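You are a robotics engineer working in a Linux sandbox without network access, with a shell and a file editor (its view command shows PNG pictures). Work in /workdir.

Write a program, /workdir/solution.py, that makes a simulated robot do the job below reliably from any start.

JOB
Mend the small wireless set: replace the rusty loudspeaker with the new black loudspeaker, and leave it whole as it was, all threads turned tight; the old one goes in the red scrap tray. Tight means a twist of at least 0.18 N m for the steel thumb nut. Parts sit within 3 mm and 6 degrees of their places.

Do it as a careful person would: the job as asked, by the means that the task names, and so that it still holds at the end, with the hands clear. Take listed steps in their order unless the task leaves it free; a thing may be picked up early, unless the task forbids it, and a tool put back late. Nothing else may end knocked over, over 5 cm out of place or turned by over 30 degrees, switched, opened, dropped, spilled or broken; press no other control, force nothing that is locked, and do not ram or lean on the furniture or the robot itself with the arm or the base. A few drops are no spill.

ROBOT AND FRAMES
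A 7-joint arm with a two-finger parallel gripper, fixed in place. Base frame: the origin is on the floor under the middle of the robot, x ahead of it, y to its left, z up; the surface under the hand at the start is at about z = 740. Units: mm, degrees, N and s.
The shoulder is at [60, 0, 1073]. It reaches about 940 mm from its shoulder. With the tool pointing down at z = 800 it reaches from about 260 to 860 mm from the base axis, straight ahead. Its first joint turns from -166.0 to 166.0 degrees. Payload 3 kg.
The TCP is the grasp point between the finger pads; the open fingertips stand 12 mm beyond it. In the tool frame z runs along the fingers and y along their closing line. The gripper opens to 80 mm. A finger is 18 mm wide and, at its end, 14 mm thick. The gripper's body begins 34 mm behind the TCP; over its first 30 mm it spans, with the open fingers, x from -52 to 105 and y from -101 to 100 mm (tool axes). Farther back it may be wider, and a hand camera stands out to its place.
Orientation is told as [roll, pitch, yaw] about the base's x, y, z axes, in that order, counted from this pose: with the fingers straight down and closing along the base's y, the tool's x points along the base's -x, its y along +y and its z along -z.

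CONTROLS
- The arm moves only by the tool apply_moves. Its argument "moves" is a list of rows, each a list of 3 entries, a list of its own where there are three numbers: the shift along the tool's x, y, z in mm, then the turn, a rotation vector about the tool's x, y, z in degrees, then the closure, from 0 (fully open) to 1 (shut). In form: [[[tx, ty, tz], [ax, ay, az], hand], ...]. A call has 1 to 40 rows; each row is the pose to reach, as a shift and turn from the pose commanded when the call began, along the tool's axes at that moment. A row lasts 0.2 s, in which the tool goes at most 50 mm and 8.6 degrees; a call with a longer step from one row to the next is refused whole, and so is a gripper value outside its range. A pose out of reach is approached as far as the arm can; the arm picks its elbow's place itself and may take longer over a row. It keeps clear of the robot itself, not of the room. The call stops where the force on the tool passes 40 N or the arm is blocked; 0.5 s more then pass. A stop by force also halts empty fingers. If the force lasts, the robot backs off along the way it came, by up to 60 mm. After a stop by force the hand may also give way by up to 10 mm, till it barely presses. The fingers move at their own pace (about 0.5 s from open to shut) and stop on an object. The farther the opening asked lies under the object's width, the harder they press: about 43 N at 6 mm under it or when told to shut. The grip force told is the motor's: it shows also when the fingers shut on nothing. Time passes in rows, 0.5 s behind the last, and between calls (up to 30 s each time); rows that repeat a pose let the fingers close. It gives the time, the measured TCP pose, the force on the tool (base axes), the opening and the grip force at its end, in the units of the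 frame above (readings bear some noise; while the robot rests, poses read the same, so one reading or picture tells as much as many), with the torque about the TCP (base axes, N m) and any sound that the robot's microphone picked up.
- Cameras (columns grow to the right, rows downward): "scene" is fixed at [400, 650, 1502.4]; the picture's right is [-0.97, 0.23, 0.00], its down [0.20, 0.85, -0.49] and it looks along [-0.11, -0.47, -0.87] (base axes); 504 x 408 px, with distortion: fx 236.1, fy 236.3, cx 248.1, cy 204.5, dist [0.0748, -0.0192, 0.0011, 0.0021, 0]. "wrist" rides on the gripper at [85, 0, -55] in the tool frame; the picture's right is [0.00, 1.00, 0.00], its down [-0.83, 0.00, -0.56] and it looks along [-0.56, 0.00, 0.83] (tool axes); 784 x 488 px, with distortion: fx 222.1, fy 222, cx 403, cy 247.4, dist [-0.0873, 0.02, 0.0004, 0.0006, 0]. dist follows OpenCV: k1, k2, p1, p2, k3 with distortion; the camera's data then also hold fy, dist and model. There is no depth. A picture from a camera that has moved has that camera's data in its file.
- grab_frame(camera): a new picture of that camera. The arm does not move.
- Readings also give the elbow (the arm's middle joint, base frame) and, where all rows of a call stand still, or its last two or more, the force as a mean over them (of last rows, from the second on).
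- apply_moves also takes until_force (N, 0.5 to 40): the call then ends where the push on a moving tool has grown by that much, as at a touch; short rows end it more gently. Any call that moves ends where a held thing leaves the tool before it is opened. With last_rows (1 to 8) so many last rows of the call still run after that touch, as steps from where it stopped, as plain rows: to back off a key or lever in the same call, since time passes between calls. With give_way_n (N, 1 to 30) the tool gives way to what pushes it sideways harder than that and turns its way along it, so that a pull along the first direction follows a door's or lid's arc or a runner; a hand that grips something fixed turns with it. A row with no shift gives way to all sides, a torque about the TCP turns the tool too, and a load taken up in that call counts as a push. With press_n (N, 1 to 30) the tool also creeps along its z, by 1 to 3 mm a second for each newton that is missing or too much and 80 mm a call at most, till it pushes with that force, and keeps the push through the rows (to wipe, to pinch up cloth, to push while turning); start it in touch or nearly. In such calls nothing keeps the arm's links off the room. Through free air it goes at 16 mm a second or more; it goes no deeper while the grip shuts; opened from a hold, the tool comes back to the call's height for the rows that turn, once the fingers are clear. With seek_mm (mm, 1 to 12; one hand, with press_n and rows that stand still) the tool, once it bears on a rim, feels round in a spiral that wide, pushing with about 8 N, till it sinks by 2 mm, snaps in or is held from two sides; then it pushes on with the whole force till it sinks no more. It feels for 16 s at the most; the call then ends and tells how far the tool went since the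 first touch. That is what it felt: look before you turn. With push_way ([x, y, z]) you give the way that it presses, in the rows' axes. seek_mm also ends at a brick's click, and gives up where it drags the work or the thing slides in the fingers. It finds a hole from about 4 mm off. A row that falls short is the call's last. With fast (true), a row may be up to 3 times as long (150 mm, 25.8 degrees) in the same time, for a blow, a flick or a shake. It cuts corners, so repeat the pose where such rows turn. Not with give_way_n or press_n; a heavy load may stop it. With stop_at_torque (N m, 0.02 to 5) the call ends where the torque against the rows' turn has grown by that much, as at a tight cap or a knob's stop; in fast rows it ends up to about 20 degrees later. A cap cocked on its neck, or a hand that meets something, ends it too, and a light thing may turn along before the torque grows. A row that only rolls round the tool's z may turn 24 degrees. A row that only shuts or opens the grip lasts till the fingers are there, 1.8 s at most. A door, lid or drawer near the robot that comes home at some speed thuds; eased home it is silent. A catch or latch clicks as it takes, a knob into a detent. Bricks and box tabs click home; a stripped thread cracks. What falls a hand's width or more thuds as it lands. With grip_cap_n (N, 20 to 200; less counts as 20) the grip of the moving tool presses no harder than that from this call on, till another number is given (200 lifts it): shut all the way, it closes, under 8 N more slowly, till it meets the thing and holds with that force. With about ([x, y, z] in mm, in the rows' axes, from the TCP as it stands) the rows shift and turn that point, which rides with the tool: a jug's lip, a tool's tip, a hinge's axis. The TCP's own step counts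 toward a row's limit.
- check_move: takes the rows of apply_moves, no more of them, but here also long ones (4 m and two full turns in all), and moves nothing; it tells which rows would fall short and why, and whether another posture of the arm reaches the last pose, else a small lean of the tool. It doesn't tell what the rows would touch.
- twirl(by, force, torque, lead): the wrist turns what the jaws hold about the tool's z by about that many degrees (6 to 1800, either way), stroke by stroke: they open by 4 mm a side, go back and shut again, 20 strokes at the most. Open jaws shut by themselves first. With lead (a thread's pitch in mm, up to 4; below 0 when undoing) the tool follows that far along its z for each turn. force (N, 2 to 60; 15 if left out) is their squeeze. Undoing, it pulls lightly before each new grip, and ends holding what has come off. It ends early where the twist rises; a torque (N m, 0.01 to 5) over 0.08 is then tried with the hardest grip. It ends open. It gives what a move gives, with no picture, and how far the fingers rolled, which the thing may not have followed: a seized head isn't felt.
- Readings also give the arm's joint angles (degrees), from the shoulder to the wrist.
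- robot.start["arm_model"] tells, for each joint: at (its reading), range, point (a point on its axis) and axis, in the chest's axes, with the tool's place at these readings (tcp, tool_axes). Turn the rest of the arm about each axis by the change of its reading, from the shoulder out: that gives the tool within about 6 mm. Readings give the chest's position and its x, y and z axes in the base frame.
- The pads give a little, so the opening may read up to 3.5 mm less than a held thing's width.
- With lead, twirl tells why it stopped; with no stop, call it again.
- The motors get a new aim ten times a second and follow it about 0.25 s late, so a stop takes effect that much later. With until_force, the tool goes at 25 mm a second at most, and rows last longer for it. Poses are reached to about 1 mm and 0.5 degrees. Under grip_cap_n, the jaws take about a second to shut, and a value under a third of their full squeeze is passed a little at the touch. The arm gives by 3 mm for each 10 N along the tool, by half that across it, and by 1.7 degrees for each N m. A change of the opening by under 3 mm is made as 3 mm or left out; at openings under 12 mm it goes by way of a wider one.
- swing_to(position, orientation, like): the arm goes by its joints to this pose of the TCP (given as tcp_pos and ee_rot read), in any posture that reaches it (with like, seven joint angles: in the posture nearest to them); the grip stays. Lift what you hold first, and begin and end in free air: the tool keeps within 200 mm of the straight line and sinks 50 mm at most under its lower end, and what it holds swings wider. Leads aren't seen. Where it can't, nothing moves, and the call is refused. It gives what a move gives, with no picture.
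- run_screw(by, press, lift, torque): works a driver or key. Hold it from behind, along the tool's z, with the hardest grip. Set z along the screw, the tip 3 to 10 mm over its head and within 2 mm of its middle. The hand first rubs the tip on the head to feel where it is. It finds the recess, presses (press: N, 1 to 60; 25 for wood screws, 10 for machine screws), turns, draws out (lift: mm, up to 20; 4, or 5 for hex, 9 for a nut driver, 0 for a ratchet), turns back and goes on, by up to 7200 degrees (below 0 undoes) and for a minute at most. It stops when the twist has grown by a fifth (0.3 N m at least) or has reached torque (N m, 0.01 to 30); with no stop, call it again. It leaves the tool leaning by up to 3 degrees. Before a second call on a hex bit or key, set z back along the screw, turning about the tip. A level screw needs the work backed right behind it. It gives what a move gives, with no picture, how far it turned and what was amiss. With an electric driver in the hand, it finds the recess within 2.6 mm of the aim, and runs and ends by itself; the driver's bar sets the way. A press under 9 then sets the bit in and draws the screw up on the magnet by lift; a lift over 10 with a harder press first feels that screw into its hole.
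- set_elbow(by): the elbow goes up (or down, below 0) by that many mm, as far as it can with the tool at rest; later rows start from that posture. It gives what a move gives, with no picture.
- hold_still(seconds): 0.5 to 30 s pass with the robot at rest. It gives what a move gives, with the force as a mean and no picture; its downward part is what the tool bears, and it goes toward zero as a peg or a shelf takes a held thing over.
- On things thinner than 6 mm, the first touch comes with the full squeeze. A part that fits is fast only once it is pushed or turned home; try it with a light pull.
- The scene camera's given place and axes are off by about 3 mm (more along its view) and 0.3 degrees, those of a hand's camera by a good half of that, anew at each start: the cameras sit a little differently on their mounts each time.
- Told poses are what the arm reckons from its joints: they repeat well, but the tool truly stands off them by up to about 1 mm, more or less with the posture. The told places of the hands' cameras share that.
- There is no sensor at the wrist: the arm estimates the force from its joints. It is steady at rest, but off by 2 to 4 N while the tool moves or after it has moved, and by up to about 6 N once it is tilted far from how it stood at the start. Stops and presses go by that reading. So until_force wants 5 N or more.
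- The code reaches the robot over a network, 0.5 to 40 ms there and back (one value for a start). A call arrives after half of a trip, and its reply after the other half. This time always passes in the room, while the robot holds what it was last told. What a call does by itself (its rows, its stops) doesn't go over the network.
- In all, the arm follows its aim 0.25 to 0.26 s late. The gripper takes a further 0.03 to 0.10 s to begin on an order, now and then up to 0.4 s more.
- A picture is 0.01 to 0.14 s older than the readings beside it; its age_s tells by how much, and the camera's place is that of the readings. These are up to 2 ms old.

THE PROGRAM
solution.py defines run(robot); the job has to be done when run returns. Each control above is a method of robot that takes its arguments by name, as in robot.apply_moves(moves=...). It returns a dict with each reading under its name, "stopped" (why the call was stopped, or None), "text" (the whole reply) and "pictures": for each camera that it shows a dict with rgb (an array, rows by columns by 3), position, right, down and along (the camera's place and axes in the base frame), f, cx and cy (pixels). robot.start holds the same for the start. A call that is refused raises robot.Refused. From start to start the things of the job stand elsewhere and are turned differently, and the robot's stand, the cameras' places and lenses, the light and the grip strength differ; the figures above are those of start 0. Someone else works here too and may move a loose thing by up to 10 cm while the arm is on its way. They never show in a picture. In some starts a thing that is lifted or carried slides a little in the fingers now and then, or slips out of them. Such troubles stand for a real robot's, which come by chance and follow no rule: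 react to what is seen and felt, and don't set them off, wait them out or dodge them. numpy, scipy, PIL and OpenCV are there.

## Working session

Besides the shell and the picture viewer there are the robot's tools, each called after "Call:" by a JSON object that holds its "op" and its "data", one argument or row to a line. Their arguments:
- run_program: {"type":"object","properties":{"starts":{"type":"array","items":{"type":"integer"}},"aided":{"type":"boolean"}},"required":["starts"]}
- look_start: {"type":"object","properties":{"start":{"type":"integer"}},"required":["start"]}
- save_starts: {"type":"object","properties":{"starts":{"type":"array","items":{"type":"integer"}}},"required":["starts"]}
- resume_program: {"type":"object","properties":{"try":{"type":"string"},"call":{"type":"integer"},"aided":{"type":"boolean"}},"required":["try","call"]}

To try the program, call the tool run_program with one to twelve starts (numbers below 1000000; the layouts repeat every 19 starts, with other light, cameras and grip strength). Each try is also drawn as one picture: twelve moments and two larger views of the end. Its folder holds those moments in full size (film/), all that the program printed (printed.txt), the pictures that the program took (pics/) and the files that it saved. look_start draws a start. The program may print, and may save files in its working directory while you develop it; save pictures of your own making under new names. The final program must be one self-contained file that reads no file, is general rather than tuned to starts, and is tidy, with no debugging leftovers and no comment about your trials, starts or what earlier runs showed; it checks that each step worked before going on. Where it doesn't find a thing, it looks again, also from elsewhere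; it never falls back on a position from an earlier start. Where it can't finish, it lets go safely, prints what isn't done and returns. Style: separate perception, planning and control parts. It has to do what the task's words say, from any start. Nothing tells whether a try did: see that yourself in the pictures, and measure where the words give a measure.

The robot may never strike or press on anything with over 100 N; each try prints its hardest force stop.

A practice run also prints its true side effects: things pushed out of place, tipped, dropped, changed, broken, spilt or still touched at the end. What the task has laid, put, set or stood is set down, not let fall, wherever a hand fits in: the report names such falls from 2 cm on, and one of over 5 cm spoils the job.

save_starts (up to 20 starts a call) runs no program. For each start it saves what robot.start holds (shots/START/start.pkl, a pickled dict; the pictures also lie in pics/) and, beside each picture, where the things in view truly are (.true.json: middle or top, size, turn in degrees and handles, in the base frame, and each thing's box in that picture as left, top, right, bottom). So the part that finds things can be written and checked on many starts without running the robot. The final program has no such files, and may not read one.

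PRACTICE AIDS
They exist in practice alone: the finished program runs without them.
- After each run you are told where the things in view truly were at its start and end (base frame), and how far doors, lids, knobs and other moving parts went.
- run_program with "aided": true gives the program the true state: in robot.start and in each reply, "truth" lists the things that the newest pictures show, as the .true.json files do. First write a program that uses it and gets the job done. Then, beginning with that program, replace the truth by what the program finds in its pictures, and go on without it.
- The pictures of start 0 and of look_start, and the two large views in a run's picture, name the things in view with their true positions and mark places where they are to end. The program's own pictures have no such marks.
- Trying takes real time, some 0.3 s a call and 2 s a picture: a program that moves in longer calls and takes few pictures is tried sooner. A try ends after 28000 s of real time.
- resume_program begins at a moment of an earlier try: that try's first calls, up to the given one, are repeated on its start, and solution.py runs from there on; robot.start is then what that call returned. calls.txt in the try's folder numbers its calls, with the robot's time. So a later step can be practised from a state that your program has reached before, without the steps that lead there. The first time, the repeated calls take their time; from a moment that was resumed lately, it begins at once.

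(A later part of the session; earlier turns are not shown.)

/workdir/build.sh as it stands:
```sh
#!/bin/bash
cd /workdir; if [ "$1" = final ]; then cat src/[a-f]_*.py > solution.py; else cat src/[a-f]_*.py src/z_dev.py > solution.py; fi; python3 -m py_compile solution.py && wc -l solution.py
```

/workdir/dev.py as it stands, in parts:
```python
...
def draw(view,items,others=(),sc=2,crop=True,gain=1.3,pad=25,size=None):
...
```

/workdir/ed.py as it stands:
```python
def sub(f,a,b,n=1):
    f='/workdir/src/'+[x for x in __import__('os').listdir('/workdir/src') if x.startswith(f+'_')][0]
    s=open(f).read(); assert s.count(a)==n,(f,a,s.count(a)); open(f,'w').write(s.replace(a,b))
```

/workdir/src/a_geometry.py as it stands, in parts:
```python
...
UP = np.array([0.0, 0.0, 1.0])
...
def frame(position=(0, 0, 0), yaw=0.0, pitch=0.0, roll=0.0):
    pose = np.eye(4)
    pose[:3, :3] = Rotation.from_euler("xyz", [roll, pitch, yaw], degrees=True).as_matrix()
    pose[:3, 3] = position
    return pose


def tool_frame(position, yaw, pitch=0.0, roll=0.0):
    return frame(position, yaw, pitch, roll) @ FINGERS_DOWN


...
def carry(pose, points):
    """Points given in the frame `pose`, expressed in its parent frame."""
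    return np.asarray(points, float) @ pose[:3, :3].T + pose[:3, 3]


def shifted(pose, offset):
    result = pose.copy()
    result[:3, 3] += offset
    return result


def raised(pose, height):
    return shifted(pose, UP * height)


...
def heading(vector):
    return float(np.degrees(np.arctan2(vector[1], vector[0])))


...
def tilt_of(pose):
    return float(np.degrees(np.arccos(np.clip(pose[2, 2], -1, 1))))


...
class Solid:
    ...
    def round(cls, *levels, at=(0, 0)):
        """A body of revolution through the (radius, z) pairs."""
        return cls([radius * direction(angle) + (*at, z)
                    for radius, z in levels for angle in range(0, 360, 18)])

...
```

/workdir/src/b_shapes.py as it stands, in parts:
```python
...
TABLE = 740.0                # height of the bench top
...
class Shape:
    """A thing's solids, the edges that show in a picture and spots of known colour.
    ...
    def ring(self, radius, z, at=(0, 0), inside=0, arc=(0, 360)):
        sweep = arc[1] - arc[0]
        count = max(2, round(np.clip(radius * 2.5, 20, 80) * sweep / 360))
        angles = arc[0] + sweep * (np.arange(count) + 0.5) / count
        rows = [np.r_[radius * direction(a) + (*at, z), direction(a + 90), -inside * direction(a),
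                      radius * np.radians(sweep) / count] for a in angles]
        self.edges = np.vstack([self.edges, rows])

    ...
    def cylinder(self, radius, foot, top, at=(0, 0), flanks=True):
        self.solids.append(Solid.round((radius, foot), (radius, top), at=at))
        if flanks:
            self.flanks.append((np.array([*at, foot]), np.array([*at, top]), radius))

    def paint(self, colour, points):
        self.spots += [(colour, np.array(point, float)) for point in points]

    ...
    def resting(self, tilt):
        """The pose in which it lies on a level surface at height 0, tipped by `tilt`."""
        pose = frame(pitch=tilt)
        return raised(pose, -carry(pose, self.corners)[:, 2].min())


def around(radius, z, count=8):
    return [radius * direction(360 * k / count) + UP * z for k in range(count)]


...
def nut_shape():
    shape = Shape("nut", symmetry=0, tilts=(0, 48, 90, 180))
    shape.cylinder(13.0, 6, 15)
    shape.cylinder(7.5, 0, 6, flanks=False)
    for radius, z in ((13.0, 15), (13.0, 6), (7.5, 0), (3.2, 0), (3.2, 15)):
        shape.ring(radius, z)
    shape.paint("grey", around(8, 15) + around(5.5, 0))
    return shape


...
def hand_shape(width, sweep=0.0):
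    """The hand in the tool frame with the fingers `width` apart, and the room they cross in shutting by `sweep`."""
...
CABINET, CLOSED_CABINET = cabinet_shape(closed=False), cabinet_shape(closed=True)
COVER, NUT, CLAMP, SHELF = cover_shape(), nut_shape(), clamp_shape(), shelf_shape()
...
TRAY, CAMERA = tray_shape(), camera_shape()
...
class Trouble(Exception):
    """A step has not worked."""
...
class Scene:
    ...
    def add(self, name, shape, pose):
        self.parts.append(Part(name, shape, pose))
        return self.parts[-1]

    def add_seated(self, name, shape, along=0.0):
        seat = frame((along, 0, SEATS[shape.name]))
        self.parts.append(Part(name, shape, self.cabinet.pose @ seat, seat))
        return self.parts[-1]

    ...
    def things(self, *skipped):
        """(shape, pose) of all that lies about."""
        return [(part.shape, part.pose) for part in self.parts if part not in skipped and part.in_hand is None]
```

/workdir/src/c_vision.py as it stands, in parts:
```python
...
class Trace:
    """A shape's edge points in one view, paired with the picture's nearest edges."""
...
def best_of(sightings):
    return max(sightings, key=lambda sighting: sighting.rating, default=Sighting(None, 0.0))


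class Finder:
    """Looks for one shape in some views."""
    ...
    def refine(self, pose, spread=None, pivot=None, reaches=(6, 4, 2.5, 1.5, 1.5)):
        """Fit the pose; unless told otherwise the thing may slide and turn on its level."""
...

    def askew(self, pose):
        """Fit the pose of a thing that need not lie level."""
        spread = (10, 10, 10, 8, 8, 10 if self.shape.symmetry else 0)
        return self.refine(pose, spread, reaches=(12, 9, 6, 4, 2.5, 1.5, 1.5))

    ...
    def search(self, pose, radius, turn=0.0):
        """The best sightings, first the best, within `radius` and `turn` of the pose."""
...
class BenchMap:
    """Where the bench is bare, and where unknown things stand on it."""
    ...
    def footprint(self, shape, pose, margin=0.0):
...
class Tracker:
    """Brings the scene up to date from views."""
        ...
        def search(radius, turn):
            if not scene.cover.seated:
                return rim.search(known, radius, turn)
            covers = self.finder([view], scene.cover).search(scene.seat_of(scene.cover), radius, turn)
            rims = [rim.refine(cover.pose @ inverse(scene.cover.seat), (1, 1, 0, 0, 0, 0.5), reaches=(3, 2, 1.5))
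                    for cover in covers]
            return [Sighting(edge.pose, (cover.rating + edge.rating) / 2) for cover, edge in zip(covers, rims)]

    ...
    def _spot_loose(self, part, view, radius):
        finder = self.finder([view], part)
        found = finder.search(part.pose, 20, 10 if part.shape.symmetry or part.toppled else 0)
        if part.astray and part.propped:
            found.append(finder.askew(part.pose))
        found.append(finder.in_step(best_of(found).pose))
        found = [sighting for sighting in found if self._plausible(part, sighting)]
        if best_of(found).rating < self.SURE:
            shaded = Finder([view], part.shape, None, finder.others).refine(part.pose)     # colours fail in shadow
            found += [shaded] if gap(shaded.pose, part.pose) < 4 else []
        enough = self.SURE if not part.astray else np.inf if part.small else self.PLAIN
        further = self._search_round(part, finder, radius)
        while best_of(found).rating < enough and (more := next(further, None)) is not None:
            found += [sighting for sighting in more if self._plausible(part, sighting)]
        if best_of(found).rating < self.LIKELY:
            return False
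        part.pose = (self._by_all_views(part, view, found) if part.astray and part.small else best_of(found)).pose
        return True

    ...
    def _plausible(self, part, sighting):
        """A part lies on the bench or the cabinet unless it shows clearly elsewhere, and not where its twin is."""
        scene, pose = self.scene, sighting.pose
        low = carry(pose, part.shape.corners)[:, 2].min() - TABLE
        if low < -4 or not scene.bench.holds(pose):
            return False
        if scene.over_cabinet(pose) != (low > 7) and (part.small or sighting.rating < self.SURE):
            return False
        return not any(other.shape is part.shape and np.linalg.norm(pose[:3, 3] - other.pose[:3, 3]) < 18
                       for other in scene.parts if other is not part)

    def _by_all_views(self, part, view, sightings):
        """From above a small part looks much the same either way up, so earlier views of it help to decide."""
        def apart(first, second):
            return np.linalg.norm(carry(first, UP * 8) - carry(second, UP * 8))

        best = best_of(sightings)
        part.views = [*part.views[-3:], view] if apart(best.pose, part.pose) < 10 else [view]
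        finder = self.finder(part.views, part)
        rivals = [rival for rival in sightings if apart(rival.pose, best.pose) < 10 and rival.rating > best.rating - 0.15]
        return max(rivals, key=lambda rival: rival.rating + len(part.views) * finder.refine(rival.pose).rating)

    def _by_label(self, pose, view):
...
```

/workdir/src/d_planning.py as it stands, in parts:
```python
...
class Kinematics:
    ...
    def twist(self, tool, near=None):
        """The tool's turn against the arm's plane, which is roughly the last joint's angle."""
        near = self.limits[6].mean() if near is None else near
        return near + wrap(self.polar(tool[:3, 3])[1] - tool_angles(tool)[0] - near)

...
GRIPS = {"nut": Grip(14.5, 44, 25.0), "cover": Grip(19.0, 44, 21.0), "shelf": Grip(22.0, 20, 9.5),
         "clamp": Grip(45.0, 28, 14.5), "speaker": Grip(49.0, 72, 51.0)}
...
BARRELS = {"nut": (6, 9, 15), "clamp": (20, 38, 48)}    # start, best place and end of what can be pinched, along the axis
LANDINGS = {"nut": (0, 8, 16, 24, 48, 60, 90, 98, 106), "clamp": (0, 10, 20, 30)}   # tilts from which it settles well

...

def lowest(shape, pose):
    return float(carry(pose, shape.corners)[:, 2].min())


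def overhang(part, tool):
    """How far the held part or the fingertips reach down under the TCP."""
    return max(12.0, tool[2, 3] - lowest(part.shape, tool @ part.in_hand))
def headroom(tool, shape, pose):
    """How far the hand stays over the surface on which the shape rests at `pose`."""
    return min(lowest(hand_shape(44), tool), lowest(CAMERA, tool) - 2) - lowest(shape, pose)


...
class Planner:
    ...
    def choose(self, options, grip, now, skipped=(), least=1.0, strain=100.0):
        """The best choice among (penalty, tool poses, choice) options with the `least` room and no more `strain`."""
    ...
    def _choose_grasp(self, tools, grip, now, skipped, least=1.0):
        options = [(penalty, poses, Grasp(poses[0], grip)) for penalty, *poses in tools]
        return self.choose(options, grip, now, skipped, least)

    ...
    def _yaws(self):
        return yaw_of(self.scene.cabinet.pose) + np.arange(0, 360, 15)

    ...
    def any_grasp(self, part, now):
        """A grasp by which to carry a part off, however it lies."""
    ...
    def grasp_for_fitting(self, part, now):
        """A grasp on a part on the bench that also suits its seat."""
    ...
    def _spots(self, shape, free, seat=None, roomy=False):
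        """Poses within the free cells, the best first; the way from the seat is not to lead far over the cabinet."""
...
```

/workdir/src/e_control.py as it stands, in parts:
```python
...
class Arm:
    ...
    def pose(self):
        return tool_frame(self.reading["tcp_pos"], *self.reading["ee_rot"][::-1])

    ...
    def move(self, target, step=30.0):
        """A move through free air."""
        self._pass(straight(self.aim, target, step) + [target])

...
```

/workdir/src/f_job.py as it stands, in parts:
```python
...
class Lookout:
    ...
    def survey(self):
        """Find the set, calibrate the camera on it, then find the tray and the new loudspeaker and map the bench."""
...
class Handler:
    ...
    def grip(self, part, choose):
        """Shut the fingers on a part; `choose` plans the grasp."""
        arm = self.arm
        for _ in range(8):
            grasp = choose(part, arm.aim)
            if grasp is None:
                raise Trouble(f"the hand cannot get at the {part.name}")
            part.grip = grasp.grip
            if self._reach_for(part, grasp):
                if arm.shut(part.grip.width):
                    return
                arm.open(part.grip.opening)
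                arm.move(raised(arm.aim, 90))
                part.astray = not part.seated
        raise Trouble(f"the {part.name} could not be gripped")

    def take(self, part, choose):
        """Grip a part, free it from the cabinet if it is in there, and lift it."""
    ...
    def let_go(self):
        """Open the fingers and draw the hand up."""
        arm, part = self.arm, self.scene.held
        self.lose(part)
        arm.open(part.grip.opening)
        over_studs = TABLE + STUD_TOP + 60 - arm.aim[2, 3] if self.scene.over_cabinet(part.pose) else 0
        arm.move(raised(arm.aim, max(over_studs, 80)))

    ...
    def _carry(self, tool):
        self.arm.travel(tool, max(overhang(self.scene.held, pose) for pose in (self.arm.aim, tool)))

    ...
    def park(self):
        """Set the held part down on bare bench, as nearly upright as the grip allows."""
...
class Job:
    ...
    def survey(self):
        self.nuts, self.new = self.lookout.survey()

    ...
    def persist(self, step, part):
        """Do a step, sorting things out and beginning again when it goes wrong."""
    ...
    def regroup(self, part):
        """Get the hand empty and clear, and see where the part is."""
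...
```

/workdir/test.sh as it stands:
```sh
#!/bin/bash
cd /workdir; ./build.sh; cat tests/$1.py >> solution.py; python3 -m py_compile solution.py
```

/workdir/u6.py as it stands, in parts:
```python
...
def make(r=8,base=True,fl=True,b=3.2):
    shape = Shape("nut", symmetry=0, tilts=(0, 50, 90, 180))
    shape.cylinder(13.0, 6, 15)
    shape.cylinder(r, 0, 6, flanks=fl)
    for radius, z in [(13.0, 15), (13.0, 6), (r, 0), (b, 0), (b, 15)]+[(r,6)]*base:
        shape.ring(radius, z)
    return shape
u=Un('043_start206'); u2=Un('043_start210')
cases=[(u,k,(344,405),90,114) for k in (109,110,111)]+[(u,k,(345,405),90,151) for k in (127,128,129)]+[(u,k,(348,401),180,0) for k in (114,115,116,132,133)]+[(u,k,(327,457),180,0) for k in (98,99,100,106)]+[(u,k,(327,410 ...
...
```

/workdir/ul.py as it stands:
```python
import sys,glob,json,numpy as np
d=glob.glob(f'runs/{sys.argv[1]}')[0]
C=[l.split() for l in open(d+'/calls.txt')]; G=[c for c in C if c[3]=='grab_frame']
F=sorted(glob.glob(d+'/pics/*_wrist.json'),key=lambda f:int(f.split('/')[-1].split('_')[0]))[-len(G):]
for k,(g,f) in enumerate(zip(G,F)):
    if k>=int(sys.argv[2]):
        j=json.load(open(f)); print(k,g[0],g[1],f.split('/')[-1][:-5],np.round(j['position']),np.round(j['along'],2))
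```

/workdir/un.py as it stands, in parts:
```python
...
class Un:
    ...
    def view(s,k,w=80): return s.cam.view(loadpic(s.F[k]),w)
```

```bash
cd /workdir; cp -r src src_bak_043; python3 - <<'E'
from ed import sub
sub('b','''    shape = Shape("nut", symmetry=0, tilts=(0, 48, 90, 180))
    shape.cylinder(13.0, 6, 15)
    shape.cylinder(7.5, 0, 6, flanks=False)
    for radius, z in ((13.0, 15), (13.0, 6), (7.5, 0), (3.2, 0), (3.2, 15)):
        shape.ring(radius, z)
    shape.paint("grey", around(8, 15) + around(5.5, 0))
''','''    shape = Shape("nut", symmetry=0, tilts=(0, 50, 90, 180))
    shape.cylinder(13.0, 6, 15)
    shape.cylinder(8.0, 0, 6)
    for radius, z in ((13.0, 15), (13.0, 6), (8.0, 6), (8.0, 0), (3.2, 0), (3.2, 15)):
        shape.ring(radius, z)
    shape.paint("grey", around(8, 15) + around(10.5, 6) + around(5.5, 0, 4))
''')
sub('c','''    def askew(self, pose):
''','''    def evidence(self, sighting):
        """How much edge a sighting explains.  Unlike its rating, this is less for a pose that leaves edges out."""
        traces = [Trace(view, self.shape, sighting.pose, 1.5, self.others) for view in self.views]
        return (sighting.rating - 0.4) * sum(trace.weight.sum() for trace in traces)

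    def askew(self, pose):
''')
sub('c','''        part.pose = (self._by_all_views(part, view, found) if part.astray and part.small else best_of(found)).pose
''','''        part.pose = self._way_up(part, view, found) if part.astray and part.small else best_of(found).pose
''')
sub('c','''    def _by_all_views(self, part, view, sightings):
        """From above a small part looks much the same either way up, so earlier views of it help to decide."""
        def apart(first, second):
            return np.linalg.norm(carry(first, UP * 8) - carry(second, UP * 8))

        best = best_of(sightings)
        part.views = [*part.views[-3:], view] if apart(best.pose, part.pose) < 10 else [view]
        finder = self.finder(part.views, part)
        rivals = [rival for rival in sightings if apart(rival.pose, best.pose) < 10 and rival.rating > best.rating - 0.15]
        return max(rivals, key=lambda rival: rival.rating + len(part.views) * finder.refine(rival.pose).rating)
''','''    def _way_up(self, part, view, sightings):
        """The pose of a small part: each way in which it can lie is tried at the place of the best sighting."""
        def middle(pose):
            return carry(pose, UP * 10)

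        shape, best, others = part.shape, best_of(sightings).pose, self.scene.things(part)
        part.views = [*part.views[-2:], view] if np.linalg.norm(middle(best) - middle(part.pose)) < 10 else [view]
        newest, joint = Finder([view], shape, None, others), Finder(part.views, shape, None, others)
        poses = [frame(UP * lowest(shape, best), yaw) @ shape.resting(tilt)
                 for tilt in shape.tilts for yaw in (range(0, 360, 30) if tilt % 180 else (0,))]
        poses = [shifted(pose, (middle(best) - middle(pose)) * (1, 1, 0)) for pose in poses]
        poses += [rival.pose for rival in sightings if np.linalg.norm(middle(rival.pose) - middle(best)) < 10]
        rivals = []
        for rival in sorted(map(newest.refine, poses), key=newest.evidence, reverse=True):
            if all(rival.pose[:3, 2] @ other[:3, 2] < 0.95 or abs(rival.pose[2, 3] - other[2, 3]) > 3 for other in rivals):
                rivals.append(rival.pose)
        return max(rivals[:4], key=lambda pose: joint.evidence(joint.refine(pose)))
''')
sub('c','''        low = carry(pose, part.shape.corners)[:, 2].min() - TABLE
''','''        low = lowest(part.shape, pose) - TABLE
''')
sub('d','''def lowest(shape, pose):
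    return float(carry(pose, shape.corners)[:, 2].min())


''','')
sub('b','''def around(radius, z, count=8):
''','''def lowest(shape, pose):
    return float(carry(pose, shape.corners)[:, 2].min())


def around(radius, z, count=8):
''')
sub('b','''        return raised(pose, -carry(pose, self.corners)[:, 2].min())
''','''        return raised(pose, -lowest(self, pose))
''')
sub('d','(0, 8, 16, 24, 48, 60, 90, 98, 106)','(0, 8, 16, 24, 50, 60, 90, 98, 106)')
sub('f','''                part.astray = not part.seated
''','''                part.astray, part.views = not part.seated, []
''')
E
cat > tests/tumble.py <<'E'

def main(job,tap):
    rng=np.random.default_rng(); arm,h,sc,pl=job.arm,job.handler,job.scene,job.planner
    job.survey(); nut=job.nuts[0]; job.persist(job.put_aside,nut); tap.k=8; out=[]
    def truth():
        T=[t for t in tap.truth if 'thumb nut' in t['name'] and 'centre' in t and t['centre'][2]<790]
        return round(T[0]['tilt']) if T else '?'
    def right(part):
        for _ in range(5):
            if pl.grasp_for_fitting(part,arm.aim) is not None: return
            h.take(part,pl.any_grasp); h.park(); out[-1]+=f'>{round(tilt_of(part.pose))}/{truth()}'
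        raise Trouble('not righted')
    def pinch(part,now):
        p=rng.choice([-24,-10,0,20]); pos=carry(part.pose,UP*10)
        opts=[(0,tool_frame(pos,y,p)@frame((0,0,-5))) for y in pl._yaws()]
        return pl._choose_grasp([o for o in opts if headroom(o[1],NUT,part.pose)>1],GRIPS['nut'],now,[part]) or pl.any_grasp(part,now)
    for trial in range(7):
        try:
            h.take(nut,pinch)
            spot=pl._spots(NUT,sc.bench.bare&~np.any([sc.bench.footprint(s,p,15) for s,p in sc.things()],axis=0),None,True)[int(rng.integers(20))]
            opts=[]; pitch=rng.uniform(62,85)
            for y in range(0,360,15):
                tool=tool_frame(spot[:3,3],y,pitch); tool=raised(tool,TABLE+rng.uniform(10,30)-min(lowest(hand_shape(44),tool),lowest(CAMERA,tool)))
                opts.append((0.2*abs(pl.kinematics.twist(tool)+90),[tool],tool))
            tool=pl.choose(opts,nut.grip,arm.aim,least=8)
            if tool is None: h.park(); out.append('noplace'); continue
            h._carry(raised(tool,40)); arm.move(tool); rel=round(tilt_of(tool@nut.in_hand)); h.let_go()
            job.lookout.search(nut); out.append(f'{rel}:{round(tilt_of(nut.pose))}/{truth()}'); tap.say('TUMBLE',out[-1])
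            job.persist(right,nut); tap.say('RIGHTED',out[-1])
        except Trouble as e:
            out.append(f'[{e}]')
            try: job.regroup(nut); job.persist(right,nut)
            except Trouble: break
    print(' '.join(out))
E
cat > u7.py <<'E'
from un import *
u=Un('043_start206')
sc=Scene(); sc.cabinet=sc.add('cabinet',CABINET,raised(u.cover,-96)); sc.cover=sc.add_seated('c',COVER); t=Tracker(sc); t.palette=u.palette
sc.bench=BenchMap([u.view(i) for i in range(3)],u.palette,sc.things())
n=sc.add('n',NUT,frame((327,410,740)))
for ks in (range(98,107),range(109,112),range(114,125),range(127,130),range(132,142)):
    n.astray,n.views=True,[]
    for k in ks:
        t0=time.time(); r=t.spot(n,u.view(k,44)); print(k,r,round(tilt_of(n.pose)),round(heading(n.pose[:3,2])) if 10<tilt_of(n.pose)<170 else '',n.pose[:3,3].round(1),len(n.views),round(time.time()-t0,1),end=' | ')
    print()
E
python3 u7.py; ./test.sh tumble
```

```text
98 True 0  [228.  498.9 740. ] 1 4.0 | 99 True 180  [327.4 457.  755. ] 1 4.1 | 100 True 180  [327.2 457.1 755. ] 2 4.0 | 101 True 180  [327.5 457.1 755. ] 3 4.4 | 102 True 180  [327.6 457.  755. ] 3 4.3 | 103 True 0  [227.8 499.2 740. ] 1 3.9 | 104 True 180  [327.4 457.  755. ] 1 4.1 | 105 True 180  [327.2 457.  755. ] 2 4.3 | 106 True 180  [327.4 457.2 755. ] 3 4.4 | 
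109 True 0  [226.7 500.4 740. ] 1 4.0 | 110 True 0  [227.2 500.  740. ] 2 4.3 | 111 True 0  [226.  500.9 740. ] 3 4.4 | 
114 True 180  [348.8 400.8 755. ] 1 4.0 | 115 True 180  [348.9 401.  755. ] 2 7.6 | 116 True 0  [227.8 498.8 740. ] 1 6.8 | 117 True 180  [348.9 401.  755. ] 1 4.0 | 118 True 180  [349.  401.3 755. ] 2 6.9 | 119 True 180  [349.  401.2 755. ] 3 7.0 | 120 True 180  [348.9 401.2 755. ] 3 7.0 | 121 True 0  [227.7 499.1 740. ] 1 7.3 | 122 True 180  [349.  400.9 755. ] 1 4.2 | 123 True 180  [349. 401. 755.] 2 7.2 | 124 True 180  [348.9 400.9 755. ] 3 6.6 | 
127 True 0  [226.2 500.4 740. ] 1 7.0 | 128 True 0  [227.3 499.6 740. ] 2 4.0 | 129 True 0  [224.8 501.4 740. ] 3 4.1 | 
132 True 180  [346.3 402.8 755. ] 1 3.9 | 133 True 0  [227.4 499.4 740. ] 1 7.3 | 134 True 0  [227.6 499.  740. ] 2 3.9 | 135 True 180  [346.3 403.1 755. ] 1 4.1 | 136 True 180  [346.3 403.  755. ] 2 7.4 | 137 True 180  [346.3 403.  755. ] 3 7.2 | 138 True 0  [227.7 499.  740. ] 1 7.4 | 139 True 180  [346.3 403.2 755. ] 1 4.1 | 140 True 180  [346.3 403.2 755. ] 2 6.9 | 141 True 180  [346.2 403.2 755. ] 3 6.7 | 
2329 solution.py
```

```bash
cd /workdir; python3 - <<'E'
from un import *
u=Un('043_start206'); v=u.view(103)
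a=draw(v,[(NUT,frame((227.8,499,740))),(NUT,frame((327.4,457,740))@NUT.resting(180))],crop=False,sc=1.3)
cv2.imwrite('v/a.png',a)
E
python3 ul.py 043_start206 78 | head -16
```

```text
78 329 503.5 372_wrist [836. 108. 903.] [-0.17  0.05 -0.98]
79 334 509.1 377_wrist [835. 108. 898.] [-0.17  0.04 -0.98]
80 336 515.1 379_wrist [ 673.  272. 1048.] [-0.18 -0.02 -0.98]
81 338 516.7 381_wrist [673. 272. 999.] [-0.18 -0.02 -0.98]
82 362 543.5 406_wrist [ 672.  269. 1001.] [-0.18 -0.02 -0.98]
83 367 548.1 411_wrist [729. -19. 928.] [-0.4   0.4  -0.82]
84 369 550.2 414_wrist [729. -19. 848.] [-0.4   0.4  -0.83]
85 374 556.0 419_wrist [729. -18. 842.] [-0.4   0.4  -0.82]
86 376 559.8 421_wrist [628. 256. 993.] [-0.15  0.55 -0.82]
87 378 561.9 423_wrist [628. 255. 946.] [-0.15  0.55 -0.82]
88 390 576.2 435_wrist [629. 254. 970.] [-0.15  0.55 -0.82]
89 395 581.8 441_wrist [148. 701. 925.] [-0.4  -0.39 -0.83]
90 397 583.7 443_wrist [148. 700. 845.] [-0.4  -0.39 -0.83]
91 402 589.8 448_wrist [148. 700. 840.] [-0.41 -0.39 -0.82]
92 404 594.9 450_wrist [690. 356. 988.] [-0.55 -0.14 -0.82]
93 406 596.5 452_wrist [689. 356. 939.] [-0.55 -0.14 -0.82]
```

View /workdir/v/a.png

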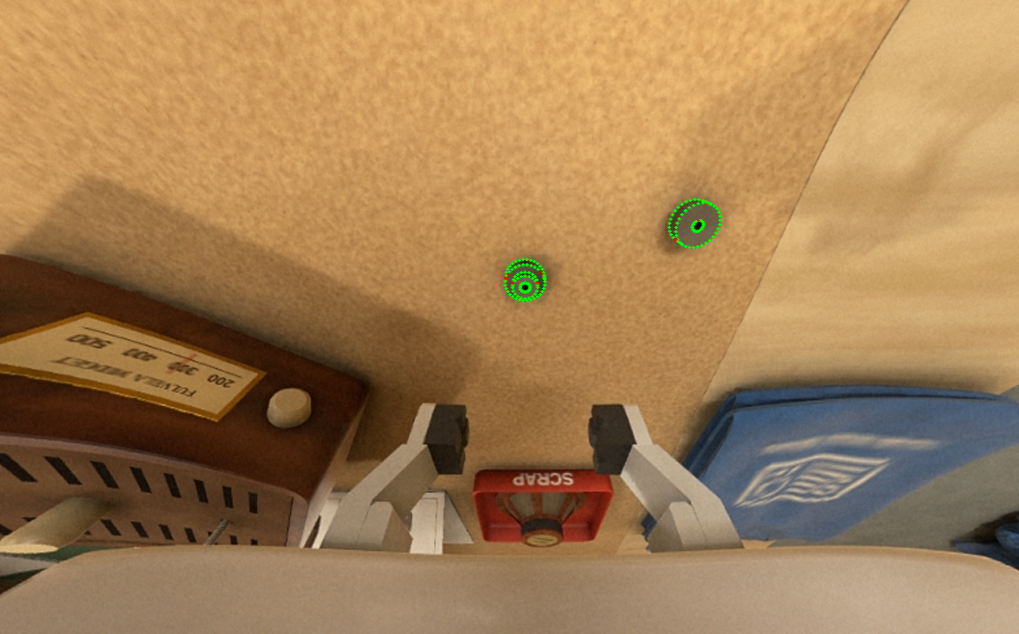

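```bash
cd /workdir; sed -i "s/^n=sc.add('n'/sc.add('m',NUT,frame((227.8,499,740))); n=sc.add('n'/" u7.py; python3 u7.py
```

```text
98 True 180  [327.5 456.9 755. ] 1 4.2 | 99 True 180  [327.4 457.  755. ] 2 4.2 | 100 True 180  [327.2 457.1 755. ] 3 4.2 | 101 True 180  [327.5 457.1 755. ] 3 4.5 | 102 True 180  [327.6 457.  755. ] 3 4.8 | 103 True 180  [327.6 457.1 755. ] 3 4.9 | 104 True 180  [327.4 457.  755. ] 3 4.2 | 105 True 180  [327.2 457.  755. ] 3 3.9 | 106 True 180  [327.4 457.2 755. ] 3 4.3 | 
109 True 90 114 [348.4 395.7 753. ] 1 4.0 | 110 True 90 114 [348.7 395.6 753. ] 2 7.5 | 111 True 90 114 [349.  394.5 753. ] 3 7.4 | 
114 True 180  [348.8 400.8 755. ] 1 6.9 | 115 True 180  [348.9 401.  755. ] 2 7.5 | 116 True 180  [349.2 400.4 755. ] 3 7.0 | 117 True 180  [348.9 401.  755. ] 3 6.6 | 118 True 180  [349.  401.3 755. ] 3 6.9 | 119 True 180  [349.  401.2 755. ] 3 6.9 | 120 True 180  [348.9 401.2 755. ] 3 7.0 | 121 True 180  [349.1 400.9 755. ] 3 7.7 | 122 True 180  [349.  400.9 755. ] 3 6.9 | 123 True 180  [349. 401. 755.] 3 7.1 | 124 True 180  [348.9 400.9 755. ] 3 6.3 | 
127 True 90 150 [353.9 399.7 753. ] 1 7.2 | 128 True 90 150 [354.4 399.3 753. ] 2 7.1 | 129 True 90 150 [354.4 399.3 753. ] 3 7.1 | 
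132 True 180  [346.3 402.8 755. ] 1 6.7 | 133 True 180  [346.3 403.3 755. ] 2 7.0 | 134 True 180  [346.1 402.9 755. ] 3 7.1 | 135 True 180  [346.3 403.1 755. ] 3 6.7 | 136 True 180  [346.3 403.  755. ] 3 6.3 | 137 True 180  [346.3 403.  755. ] 3 7.4 | 138 True 180  [346.3 403.1 755. ] 3 8.3 | 139 True 180  [346.3 403.2 755. ] 3 7.9 | 140 True 180  [346.3 403.2 755. ] 3 7.8 | 141 True 180  [346.2 403.2 755. ] 3 7.1 | 
```

Call:
{"op": "run_program", "data": {
  "starts": [106,107,108,109,110,111,112,113],
  "aided": true
}}

```text
start 106: the program ran to its end; ended at 756 s after 275 calls; force stops 0; side effects: none; picture: runs/045_start106/film.png
truly, at the start (base frame, mm): midget radio cabinet middle [711.0, 159.0, 798.0], turned -3.0 degrees; new black loudspeaker middle [521.0, 340.0, 764.0], turned 77.0 degrees; midget back cover middle [712.0, 166.0, 848.0], turned -3.0 degrees; steel thumb nut middle [640.0, 170.0, 848.0], turned -3.0 degrees; steel thumb nut middle [784.0, 162.0, 848.0], turned -3.0 degrees; red scrap tray top [611.0, 557.0, 744.0], turned 135.0 degrees
truly, at the end (base frame, mm): midget radio cabinet middle [711.0, 159.0, 798.0], turned -3.0 degrees; new black loudspeaker middle [521.0, 340.0, 764.0], turned 77.0 degrees; midget back cover middle [711.0, 166.0, 848.0], turned -3.0 degrees; steel thumb nut middle [323.0, 388.0, 753.0], turned 61.0 degrees; steel thumb nut middle [783.0, 162.0, 848.0], turned -3.0 degrees; red scrap tray top [611.0, 557.0, 744.0], turned 135.0 degrees; red scrap tray middle [611.0, 557.0, 754.0], turned -45.0 degrees; folded blue t-shirt middle [379.0, 744.0, 769.0], turned -44.0 degrees; folded blue t-shirt middle [382.0, 751.0, 749.0], turned -46.0 degrees
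72:0/0 75:0/0 63:0/0 74:0/0 74:0/0 82:180/180>0/0 77:50/90 [the hand cannot get at the thumb nut]
[275 t756 p68] !END cpu 426

start 107: the program ran to its end; ended at 911 s after 380 calls; force stops 0; side effects: none; picture: runs/045_start107/film.png
truly, at the start (base frame, mm): midget radio cabinet middle [540.0, 187.0, 798.0], turned -45.0 degrees; new black loudspeaker middle [700.0, 360.0, 764.0], turned -17.0 degrees; midget back cover middle [545.0, 192.0, 848.0], turned -45.0 degrees; steel thumb nut middle [494.0, 243.0, 848.0], turned -45.0 degrees; steel thumb nut middle [596.0, 142.0, 848.0], turned -45.0 degrees; red scrap tray top [576.0, 593.0, 744.0], turned 135.0 degrees
truly, at the end (base frame, mm): midget radio cabinet middle [540.0, 188.0, 798.0], turned -45.0 degrees; new black loudspeaker middle [700.0, 360.0, 764.0], turned -17.0 degrees; midget back cover middle [545.0, 193.0, 848.0], turned -45.0 degrees; steel thumb nut middle [710.0, -29.0, 747.0], turned -58.0 degrees; steel thumb nut middle [596.0, 142.0, 848.0], turned -45.0 degrees; red scrap tray top [576.0, 593.0, 744.0], turned 135.0 degrees; silver valve screen middle [985.0, -45.0, 771.0], turned -45.0 degrees; silver valve screen middle [1039.0, 9.0, 771.0], turned -45.0 degrees; cream tuning drum middle [1024.0, -124.0, 758.0], turned -45.0 degrees; grey valve middle [1069.0, -79.0, 783.0], turned -35.0 degrees; gold valve middle [1071.0, -171.0, 787.0], turned -80.0 degrees; valve stand middle [1092.0, -103.0, 748.0], turned -45.0 degrees; glass valve middle [1114.0, -34.0, 792.0], turned -60.0 degrees; red valve middle [1116.0, -126.0, 787.0], turned -20.0 degrees
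85:180/?>0/0 79:0/0 83:180/180>0/0 75:0/0 78:0/0 73:0/0 95:180/180>50/47>0/0
[380 t911 p106] !END cpu 457

start 108: the program ran to its end; ended at 388 s after 162 calls; force stops 0; side effects: none; picture: runs/045_start108/film.png
truly, at the start (base frame, mm): midget radio cabinet middle [656.0, 393.0, 798.0], turned 10.0 degrees; new black loudspeaker middle [422.0, 544.0, 764.0], turned 78.0 degrees; midget back cover middle [655.0, 400.0, 848.0], turned 10.0 degrees; steel thumb nut middle [584.0, 388.0, 848.0], turned 10.0 degrees; steel thumb nut middle [726.0, 412.0, 848.0], turned 10.0 degrees; red scrap tray top [505.0, 734.0, 744.0], turned 135.0 degrees
truly, at the end (base frame, mm): midget radio cabinet middle [657.0, 393.0, 798.0], turned 10.0 degrees; new black loudspeaker middle [422.0, 544.0, 764.0], turned 78.0 degrees; midget back cover middle [655.0, 401.0, 848.0], turned 10.0 degrees; steel thumb nut middle [726.0, 413.0, 848.0], turned 10.0 degrees; red scrap tray top [505.0, 734.0, 744.0], turned 135.0 degrees; red scrap tray middle [505.0, 734.0, 754.0], turned -45.0 degrees; folded blue t-shirt middle [273.0, 920.0, 769.0], turned -44.0 degrees; folded blue t-shirt middle [275.0, 928.0, 749.0], turned -46.0 degrees
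81:0/0 [the part has left the fingers]
[162 t388 p38] !END cpu 199

start 109: the program ran to its end; ended at 972 s after 250 calls; force stops 0; side effects: none; picture: runs/045_start109/film.png
truly, at the start (base frame, mm): midget radio cabinet middle [654.0, -214.0, 798.0], turned -81.0 degrees; new black loudspeaker middle [707.0, 63.0, 764.0], turned -76.0 degrees; midget back cover middle [661.0, -213.0, 848.0], turned -81.0 degrees; steel thumb nut middle [649.0, -142.0, 848.0], turned -81.0 degrees; steel thumb nut middle [672.0, -284.0, 848.0], turned -81.0 degrees; red scrap tray top [926.0, 112.0, 744.0], turned 90.0 degrees
truly, at the end (base frame, mm): midget radio cabinet middle [653.0, -213.0, 798.0], turned -80.0 degrees; new black loudspeaker middle [707.0, 63.0, 764.0], turned -76.0 degrees; midget back cover middle [660.0, -212.0, 848.0], turned -80.0 degrees; steel thumb nut middle [601.0, 289.0, 747.0], turned 30.0 degrees; steel thumb nut middle [672.0, -283.0, 848.0], turned -80.0 degrees; red scrap tray top [926.0, 112.0, 744.0], turned 90.0 degrees; red scrap tray middle [926.0, 112.0, 754.0], turned -90.0 degrees; radio leaflet middle [1047.0, -221.0, 873.0], turned -90.0 degrees; folded blue t-shirt middle [894.0, 408.0, 769.0], turned -89.0 degrees
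[the part has left the fingers]
[250 t972 p74] !END cpu 654

start 110: the program ran to its end; ended at 803 s after 319 calls; force stops 0; side effects: none; picture: runs/045_start110/film.png
truly, at the start (base frame, mm): midget radio cabinet middle [506.0, 361.0, 798.0], turned -42.0 degrees; new black loudspeaker middle [293.0, 507.0, 764.0], turned 162.0 degrees; midget back cover middle [511.0, 366.0, 848.0], turned -42.0 degrees; steel thumb nut middle [458.0, 414.0, 848.0], turned -42.0 degrees; steel thumb nut middle [565.0, 318.0, 848.0], turned -42.0 degrees; red scrap tray top [434.0, 663.0, 744.0], turned 135.0 degrees; red scrap tray middle [434.0, 663.0, 754.0], turned -45.0 degrees
truly, at the end (base frame, mm): midget radio cabinet middle [506.0, 362.0, 798.0], turned -42.0 degrees; new black loudspeaker middle [293.0, 507.0, 764.0], turned 162.0 degrees; midget back cover middle [510.0, 367.0, 848.0], turned -42.0 degrees; steel thumb nut middle [554.0, 66.0, 747.0], turned 2.0 degrees; steel thumb nut middle [564.0, 319.0, 848.0], turned -42.0 degrees; red scrap tray top [434.0, 663.0, 744.0], turned 135.0 degrees; silver valve screen middle [844.0, 26.0, 771.0], turned -45.0 degrees; silver valve screen middle [897.0, 80.0, 771.0], turned -45.0 degrees; cream tuning drum middle [882.0, -54.0, 758.0], turned -45.0 degrees; grey valve middle [928.0, -8.0, 783.0], turned -35.0 degrees; gold valve middle [929.0, -100.0, 787.0], turned -80.0 degrees; glass valve middle [973.0, 37.0, 792.0], turned -60.0 degrees
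78:90/90>50/0 [the hand cannot get at the thumb nut] [the arm was stopped on its way] [the arm was stopped on its way] [the arm was stopped on its way] 77:90/90>0/0 64:0/0 67:0/0
[319 t803 p76] !END cpu 362

start 111: the program ran to its end; ended at 802 s after 346 calls; force stops 0; side effects: none; picture: runs/045_start111/film.png
truly, at the start (base frame, mm): midget radio cabinet middle [609.0, 333.0, 798.0], turned -75.0 degrees; new black loudspeaker middle [361.0, 544.0, 764.0], turned -76.0 degrees; midget back cover middle [616.0, 335.0, 848.0], turned -75.0 degrees; steel thumb nut middle [597.0, 405.0, 848.0], turned -75.0 degrees; steel thumb nut middle [634.0, 265.0, 848.0], turned -75.0 degrees; red scrap tray top [540.0, 699.0, 744.0], turned 135.0 degrees
truly, at the end (base frame, mm): midget radio cabinet middle [609.0, 334.0, 798.0], turned -75.0 degrees; new black loudspeaker middle [361.0, 544.0, 764.0], turned -76.0 degrees; midget back cover middle [616.0, 335.0, 848.0], turned -75.0 degrees; steel thumb nut middle [395.0, 339.0, 747.0], turned 151.0 degrees; steel thumb nut middle [634.0, 266.0, 848.0], turned -75.0 degrees; red scrap tray top [540.0, 699.0, 744.0], turned 135.0 degrees; red scrap tray middle [540.0, 699.0, 754.0], turned -45.0 degrees
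69:0/0 84:90/90>0/0 81:50/47>0/0 78:90/90>0/0 87:90/90>0/0 68:50/47>0/0 83:180/180>0/0
[346 t802 p83] !END cpu 330

start 112: the program ran to its end; ended at 681 s after 292 calls; force stops 0; side effects: none; picture: runs/045_start112/film.png
truly, at the start (base frame, mm): midget radio cabinet middle [575.0, 318.0, 798.0], turned 2.0 degrees; new black loudspeaker middle [331.0, 460.0, 764.0], turned -62.0 degrees; midget back cover middle [575.0, 325.0, 848.0], turned 2.0 degrees; steel thumb nut middle [503.0, 323.0, 848.0], turned 2.0 degrees; steel thumb nut middle [647.0, 327.0, 848.0], turned 2.0 degrees; red scrap tray top [450.0, 602.0, 744.0], turned -146.0 degrees; red scrap tray middle [450.0, 602.0, 754.0], turned 34.0 degrees
truly, at the end (base frame, mm): midget radio cabinet middle [573.0, 316.0, 798.0], turned 3.0 degrees; new black loudspeaker middle [331.0, 460.0, 764.0], turned -62.0 degrees; midget back cover middle [572.0, 324.0, 848.0], turned 3.0 degrees; steel thumb nut middle [757.0, 79.0, 747.0], turned -112.0 degrees; steel thumb nut middle [644.0, 327.0, 848.0], turned 3.0 degrees; red scrap tray top [450.0, 602.0, 744.0], turned -146.0 degrees; silver valve screen middle [914.0, 26.0, 771.0], turned -45.0 degrees; silver valve screen middle [968.0, 80.0, 771.0], turned -45.0 degrees; cream tuning drum middle [953.0, -54.0, 758.0], turned -45.0 degrees; grey valve middle [998.0, -8.0, 783.0], turned -35.0 degrees; glass valve middle [1044.0, 37.0, 792.0], turned -60.0 degrees; gold valve middle [1000.0, -100.0, 787.0], turned -80.0 degrees; valve stand middle [1022.0, -32.0, 748.0], turned -45.0 degrees; red valve middle [1045.0, -55.0, 787.0], turned -20.0 degrees; black valve middle [1090.0, -10.0, 789.0], turned -5.0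 degrees
77:90/90>0/0 73:0/0 81:0/0 66:0/0 78:90/90>0/0 83:180/?>0/0 62:0/0
[292 t681 p68] !END cpu 280

start 113: the program ran to its end; ended at 719 s after 283 calls; force stops 0; side effects: none; picture: runs/045_start113/film.png
truly, at the start (base frame, mm): midget radio cabinet middle [706.0, 237.0, 798.0], turned -13.0 degrees; new black loudspeaker middle [383.0, 463.0, 764.0], turned -152.0 degrees; midget back cover middle [707.0, 244.0, 848.0], turned -13.0 degrees; steel thumb nut middle [637.0, 260.0, 848.0], turned -13.0 degrees; steel thumb nut middle [777.0, 227.0, 848.0], turned -13.0 degrees; red scrap tray top [505.0, 663.0, 744.0], turned 135.0 degrees
truly, at the end (base frame, mm): midget radio cabinet middle [706.0, 237.0, 798.0], turned -13.0 degrees; new black loudspeaker middle [383.0, 463.0, 764.0], turned -152.0 degrees; midget back cover middle [707.0, 244.0, 848.0], turned -13.0 degrees; steel thumb nut middle [435.0, 279.0, 753.0], turned -118.0 degrees; steel thumb nut middle [777.0, 227.0, 848.0], turned -13.0 degrees; red scrap tray top [505.0, 663.0, 744.0], turned 135.0 degrees; red scrap tray middle [505.0, 663.0, 754.0], turned -45.0 degrees; folded blue t-shirt middle [273.0, 850.0, 769.0], turned -44.0 degrees; folded blue t-shirt middle [275.0, 857.0, 749.0], turned -46.0 degrees
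80:90/90>0/0 74:0/0 68:0/0 64:50/47>0/0 80:50/47>0/0 77:50/90 [the hand cannot get at the thumb nut]
[283 t719 p71] !END cpu 365
```

```bash
cd /workdir; for s in 106 113; do echo == $s; tail -28 runs/045_start$s/steps.log | cut -c1-170; done
```

```text
== 106
[267 t674 p64]  loose thumb nut True 0.73/89 [495.13 359.36 746.13] err[168.4 -33.   -2.1] dyaw0.0 tilt50.0/90
[267 t674 p64] TAKE thumb nut
[267 t674 p64] !TROUBLE the hand cannot get at the thumb nut [494.9, 360.3, 950.1]
[267 t674 p64] REGROUP thumb nut
[267 t674 p64] SEARCH thumb nut
[269 t695 p65]   cab True 0.97/10 [710.7  166.64] -2.88 err[-0.7  0.7  0. ] dy
[269 t695 p65]  loose thumb nut True 0.76/89 [494.79 359.76 746.13] err[168.5 -32.9  -2.1] dyaw0.0 tilt50.0/90
[269 t695 p65] TAKE thumb nut
[269 t695 p65] !TROUBLE the hand cannot get at the thumb nut [494.8, 359.4, 950.0]
[269 t695 p65] REGROUP thumb nut
[269 t695 p65] SEARCH thumb nut
[271 t716 p66]   cab True 0.97/10 [710.97 166.57] -2.89 err[-0.4  0.6  0. ] dy
[271 t716 p66]  loose thumb nut True 0.74/91 [495.75 358.45 746.13] err[168.7 -33.6  -2.1] dyaw0.0 tilt50.0/90
[271 t716 p66] TAKE thumb nut
[271 t716 p66] !TROUBLE the hand cannot get at the thumb nut [494.7, 359.4, 949.8]
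[271 t716 p66] REGROUP thumb nut
[271 t716 p66] SEARCH thumb nut
[273 t736 p67]   cab True 0.97/10 [710.55 166.7 ] -2.89 err[-0.8  0.7  0. ] dy
[273 t736 p67]  loose thumb nut True 0.71/88 [494.47 359.88 746.13] err[168.1 -32.8  -2.1] dyaw0.0 tilt50.0/90
[273 t736 p67] TAKE thumb nut
[273 t736 p67] !TROUBLE the hand cannot get at the thumb nut [495.7, 358.5, 950.7]
[273 t736 p67] REGROUP thumb nut
[273 t736 p67] SEARCH thumb nut
[275 t756 p68]   cab True 0.97/10 [710.85 166.88] -2.87 err[-0.5  0.9  0. ] dy
[275 t756 p68]  loose thumb nut True 0.73/89 [495.15 359.81 746.13] err[168.7 -32.8  -2.1] dyaw0.0 tilt50.0/90
[275 t756 p68] TAKE thumb nut
[275 t756 p68] !TROUBLE the hand cannot get at the thumb nut [495.4, 360.1, 949.6]
[275 t756 p68] !END cpu 426
== 113
[275 t666 p67]  loose thumb nut True 0.65/70 [353.96 477.31 746.13] err[-83.2 193.   -2.1] dyaw0.0 tilt50.0/90
[275 t666 p67] TAKE thumb nut
[275 t666 p67] !TROUBLE the hand cannot get at the thumb nut [354.0, 477.3, 950.3]
[275 t666 p67] REGROUP thumb nut
[275 t666 p67] SEARCH thumb nut
[277 t679 p68]   cab True 0.83/10 [706.49 243.24] -12.98 err[-1.1 -0.6  0. ] dy
[277 t679 p68]  loose thumb nut True 0.65/70 [352.26 477.82 746.13] err[-84.  193.2  -2.1] dyaw0.0 tilt50.0/90
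[277 t679 p68] TAKE thumb nut
[277 t679 p68] !TROUBLE the hand cannot get at the thumb nut [354.1, 477.1, 949.4]
[277 t679 p68] REGROUP thumb nut
[277 t679 p68] SEARCH thumb nut
[279 t693 p69]   cab True 0.82/10 [706.74 243.01] -13.01 err[-0.8 -0.8  0. ] dy
[279 t693 p69]  loose thumb nut True 0.68/70 [353.49 477.44 746.13] err[-83.4 193.   -2.1] dyaw0.0 tilt50.0/90
[279 t693 p69] TAKE thumb nut
[279 t693 p69] !TROUBLE the hand cannot get at the thumb nut [352.1, 477.8, 950.5]
[279 t693 p69] REGROUP thumb nut
[279 t693 p69] SEARCH thumb nut
[281 t706 p70]   cab True 0.81/20 [706.5  243.34] -13.03 err[-1.1 -0.5  0. ] dy
[281 t706 p70]  loose thumb nut True 0.62/71 [352.99 477.65 746.13] err[-83.5 193.1  -2.1] dyaw0.0 tilt50.0/90
[281 t706 p70] TAKE thumb nut
[281 t706 p70] !TROUBLE the hand cannot get at the thumb nut [353.2, 477.5, 949.4]
[281 t706 p70] REGROUP thumb nut
[281 t706 p70] SEARCH thumb nut
[283 t719 p71]   cab True 0.84/10 [707.05 242.96] -12.97 err[-0.5 -0.9  0. ] dy
[283 t719 p71]  loose thumb nut True 0.64/69 [352.99 477.59 746.13] err[-83.3 193.   -2.1] dyaw0.0 tilt50.0/90
[283 t719 p71] TAKE thumb nut
[283 t719 p71] !TROUBLE the hand cannot get at the thumb nut [353.4, 477.3, 950.5]
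[283 t719 p71] !END cpu 365
```

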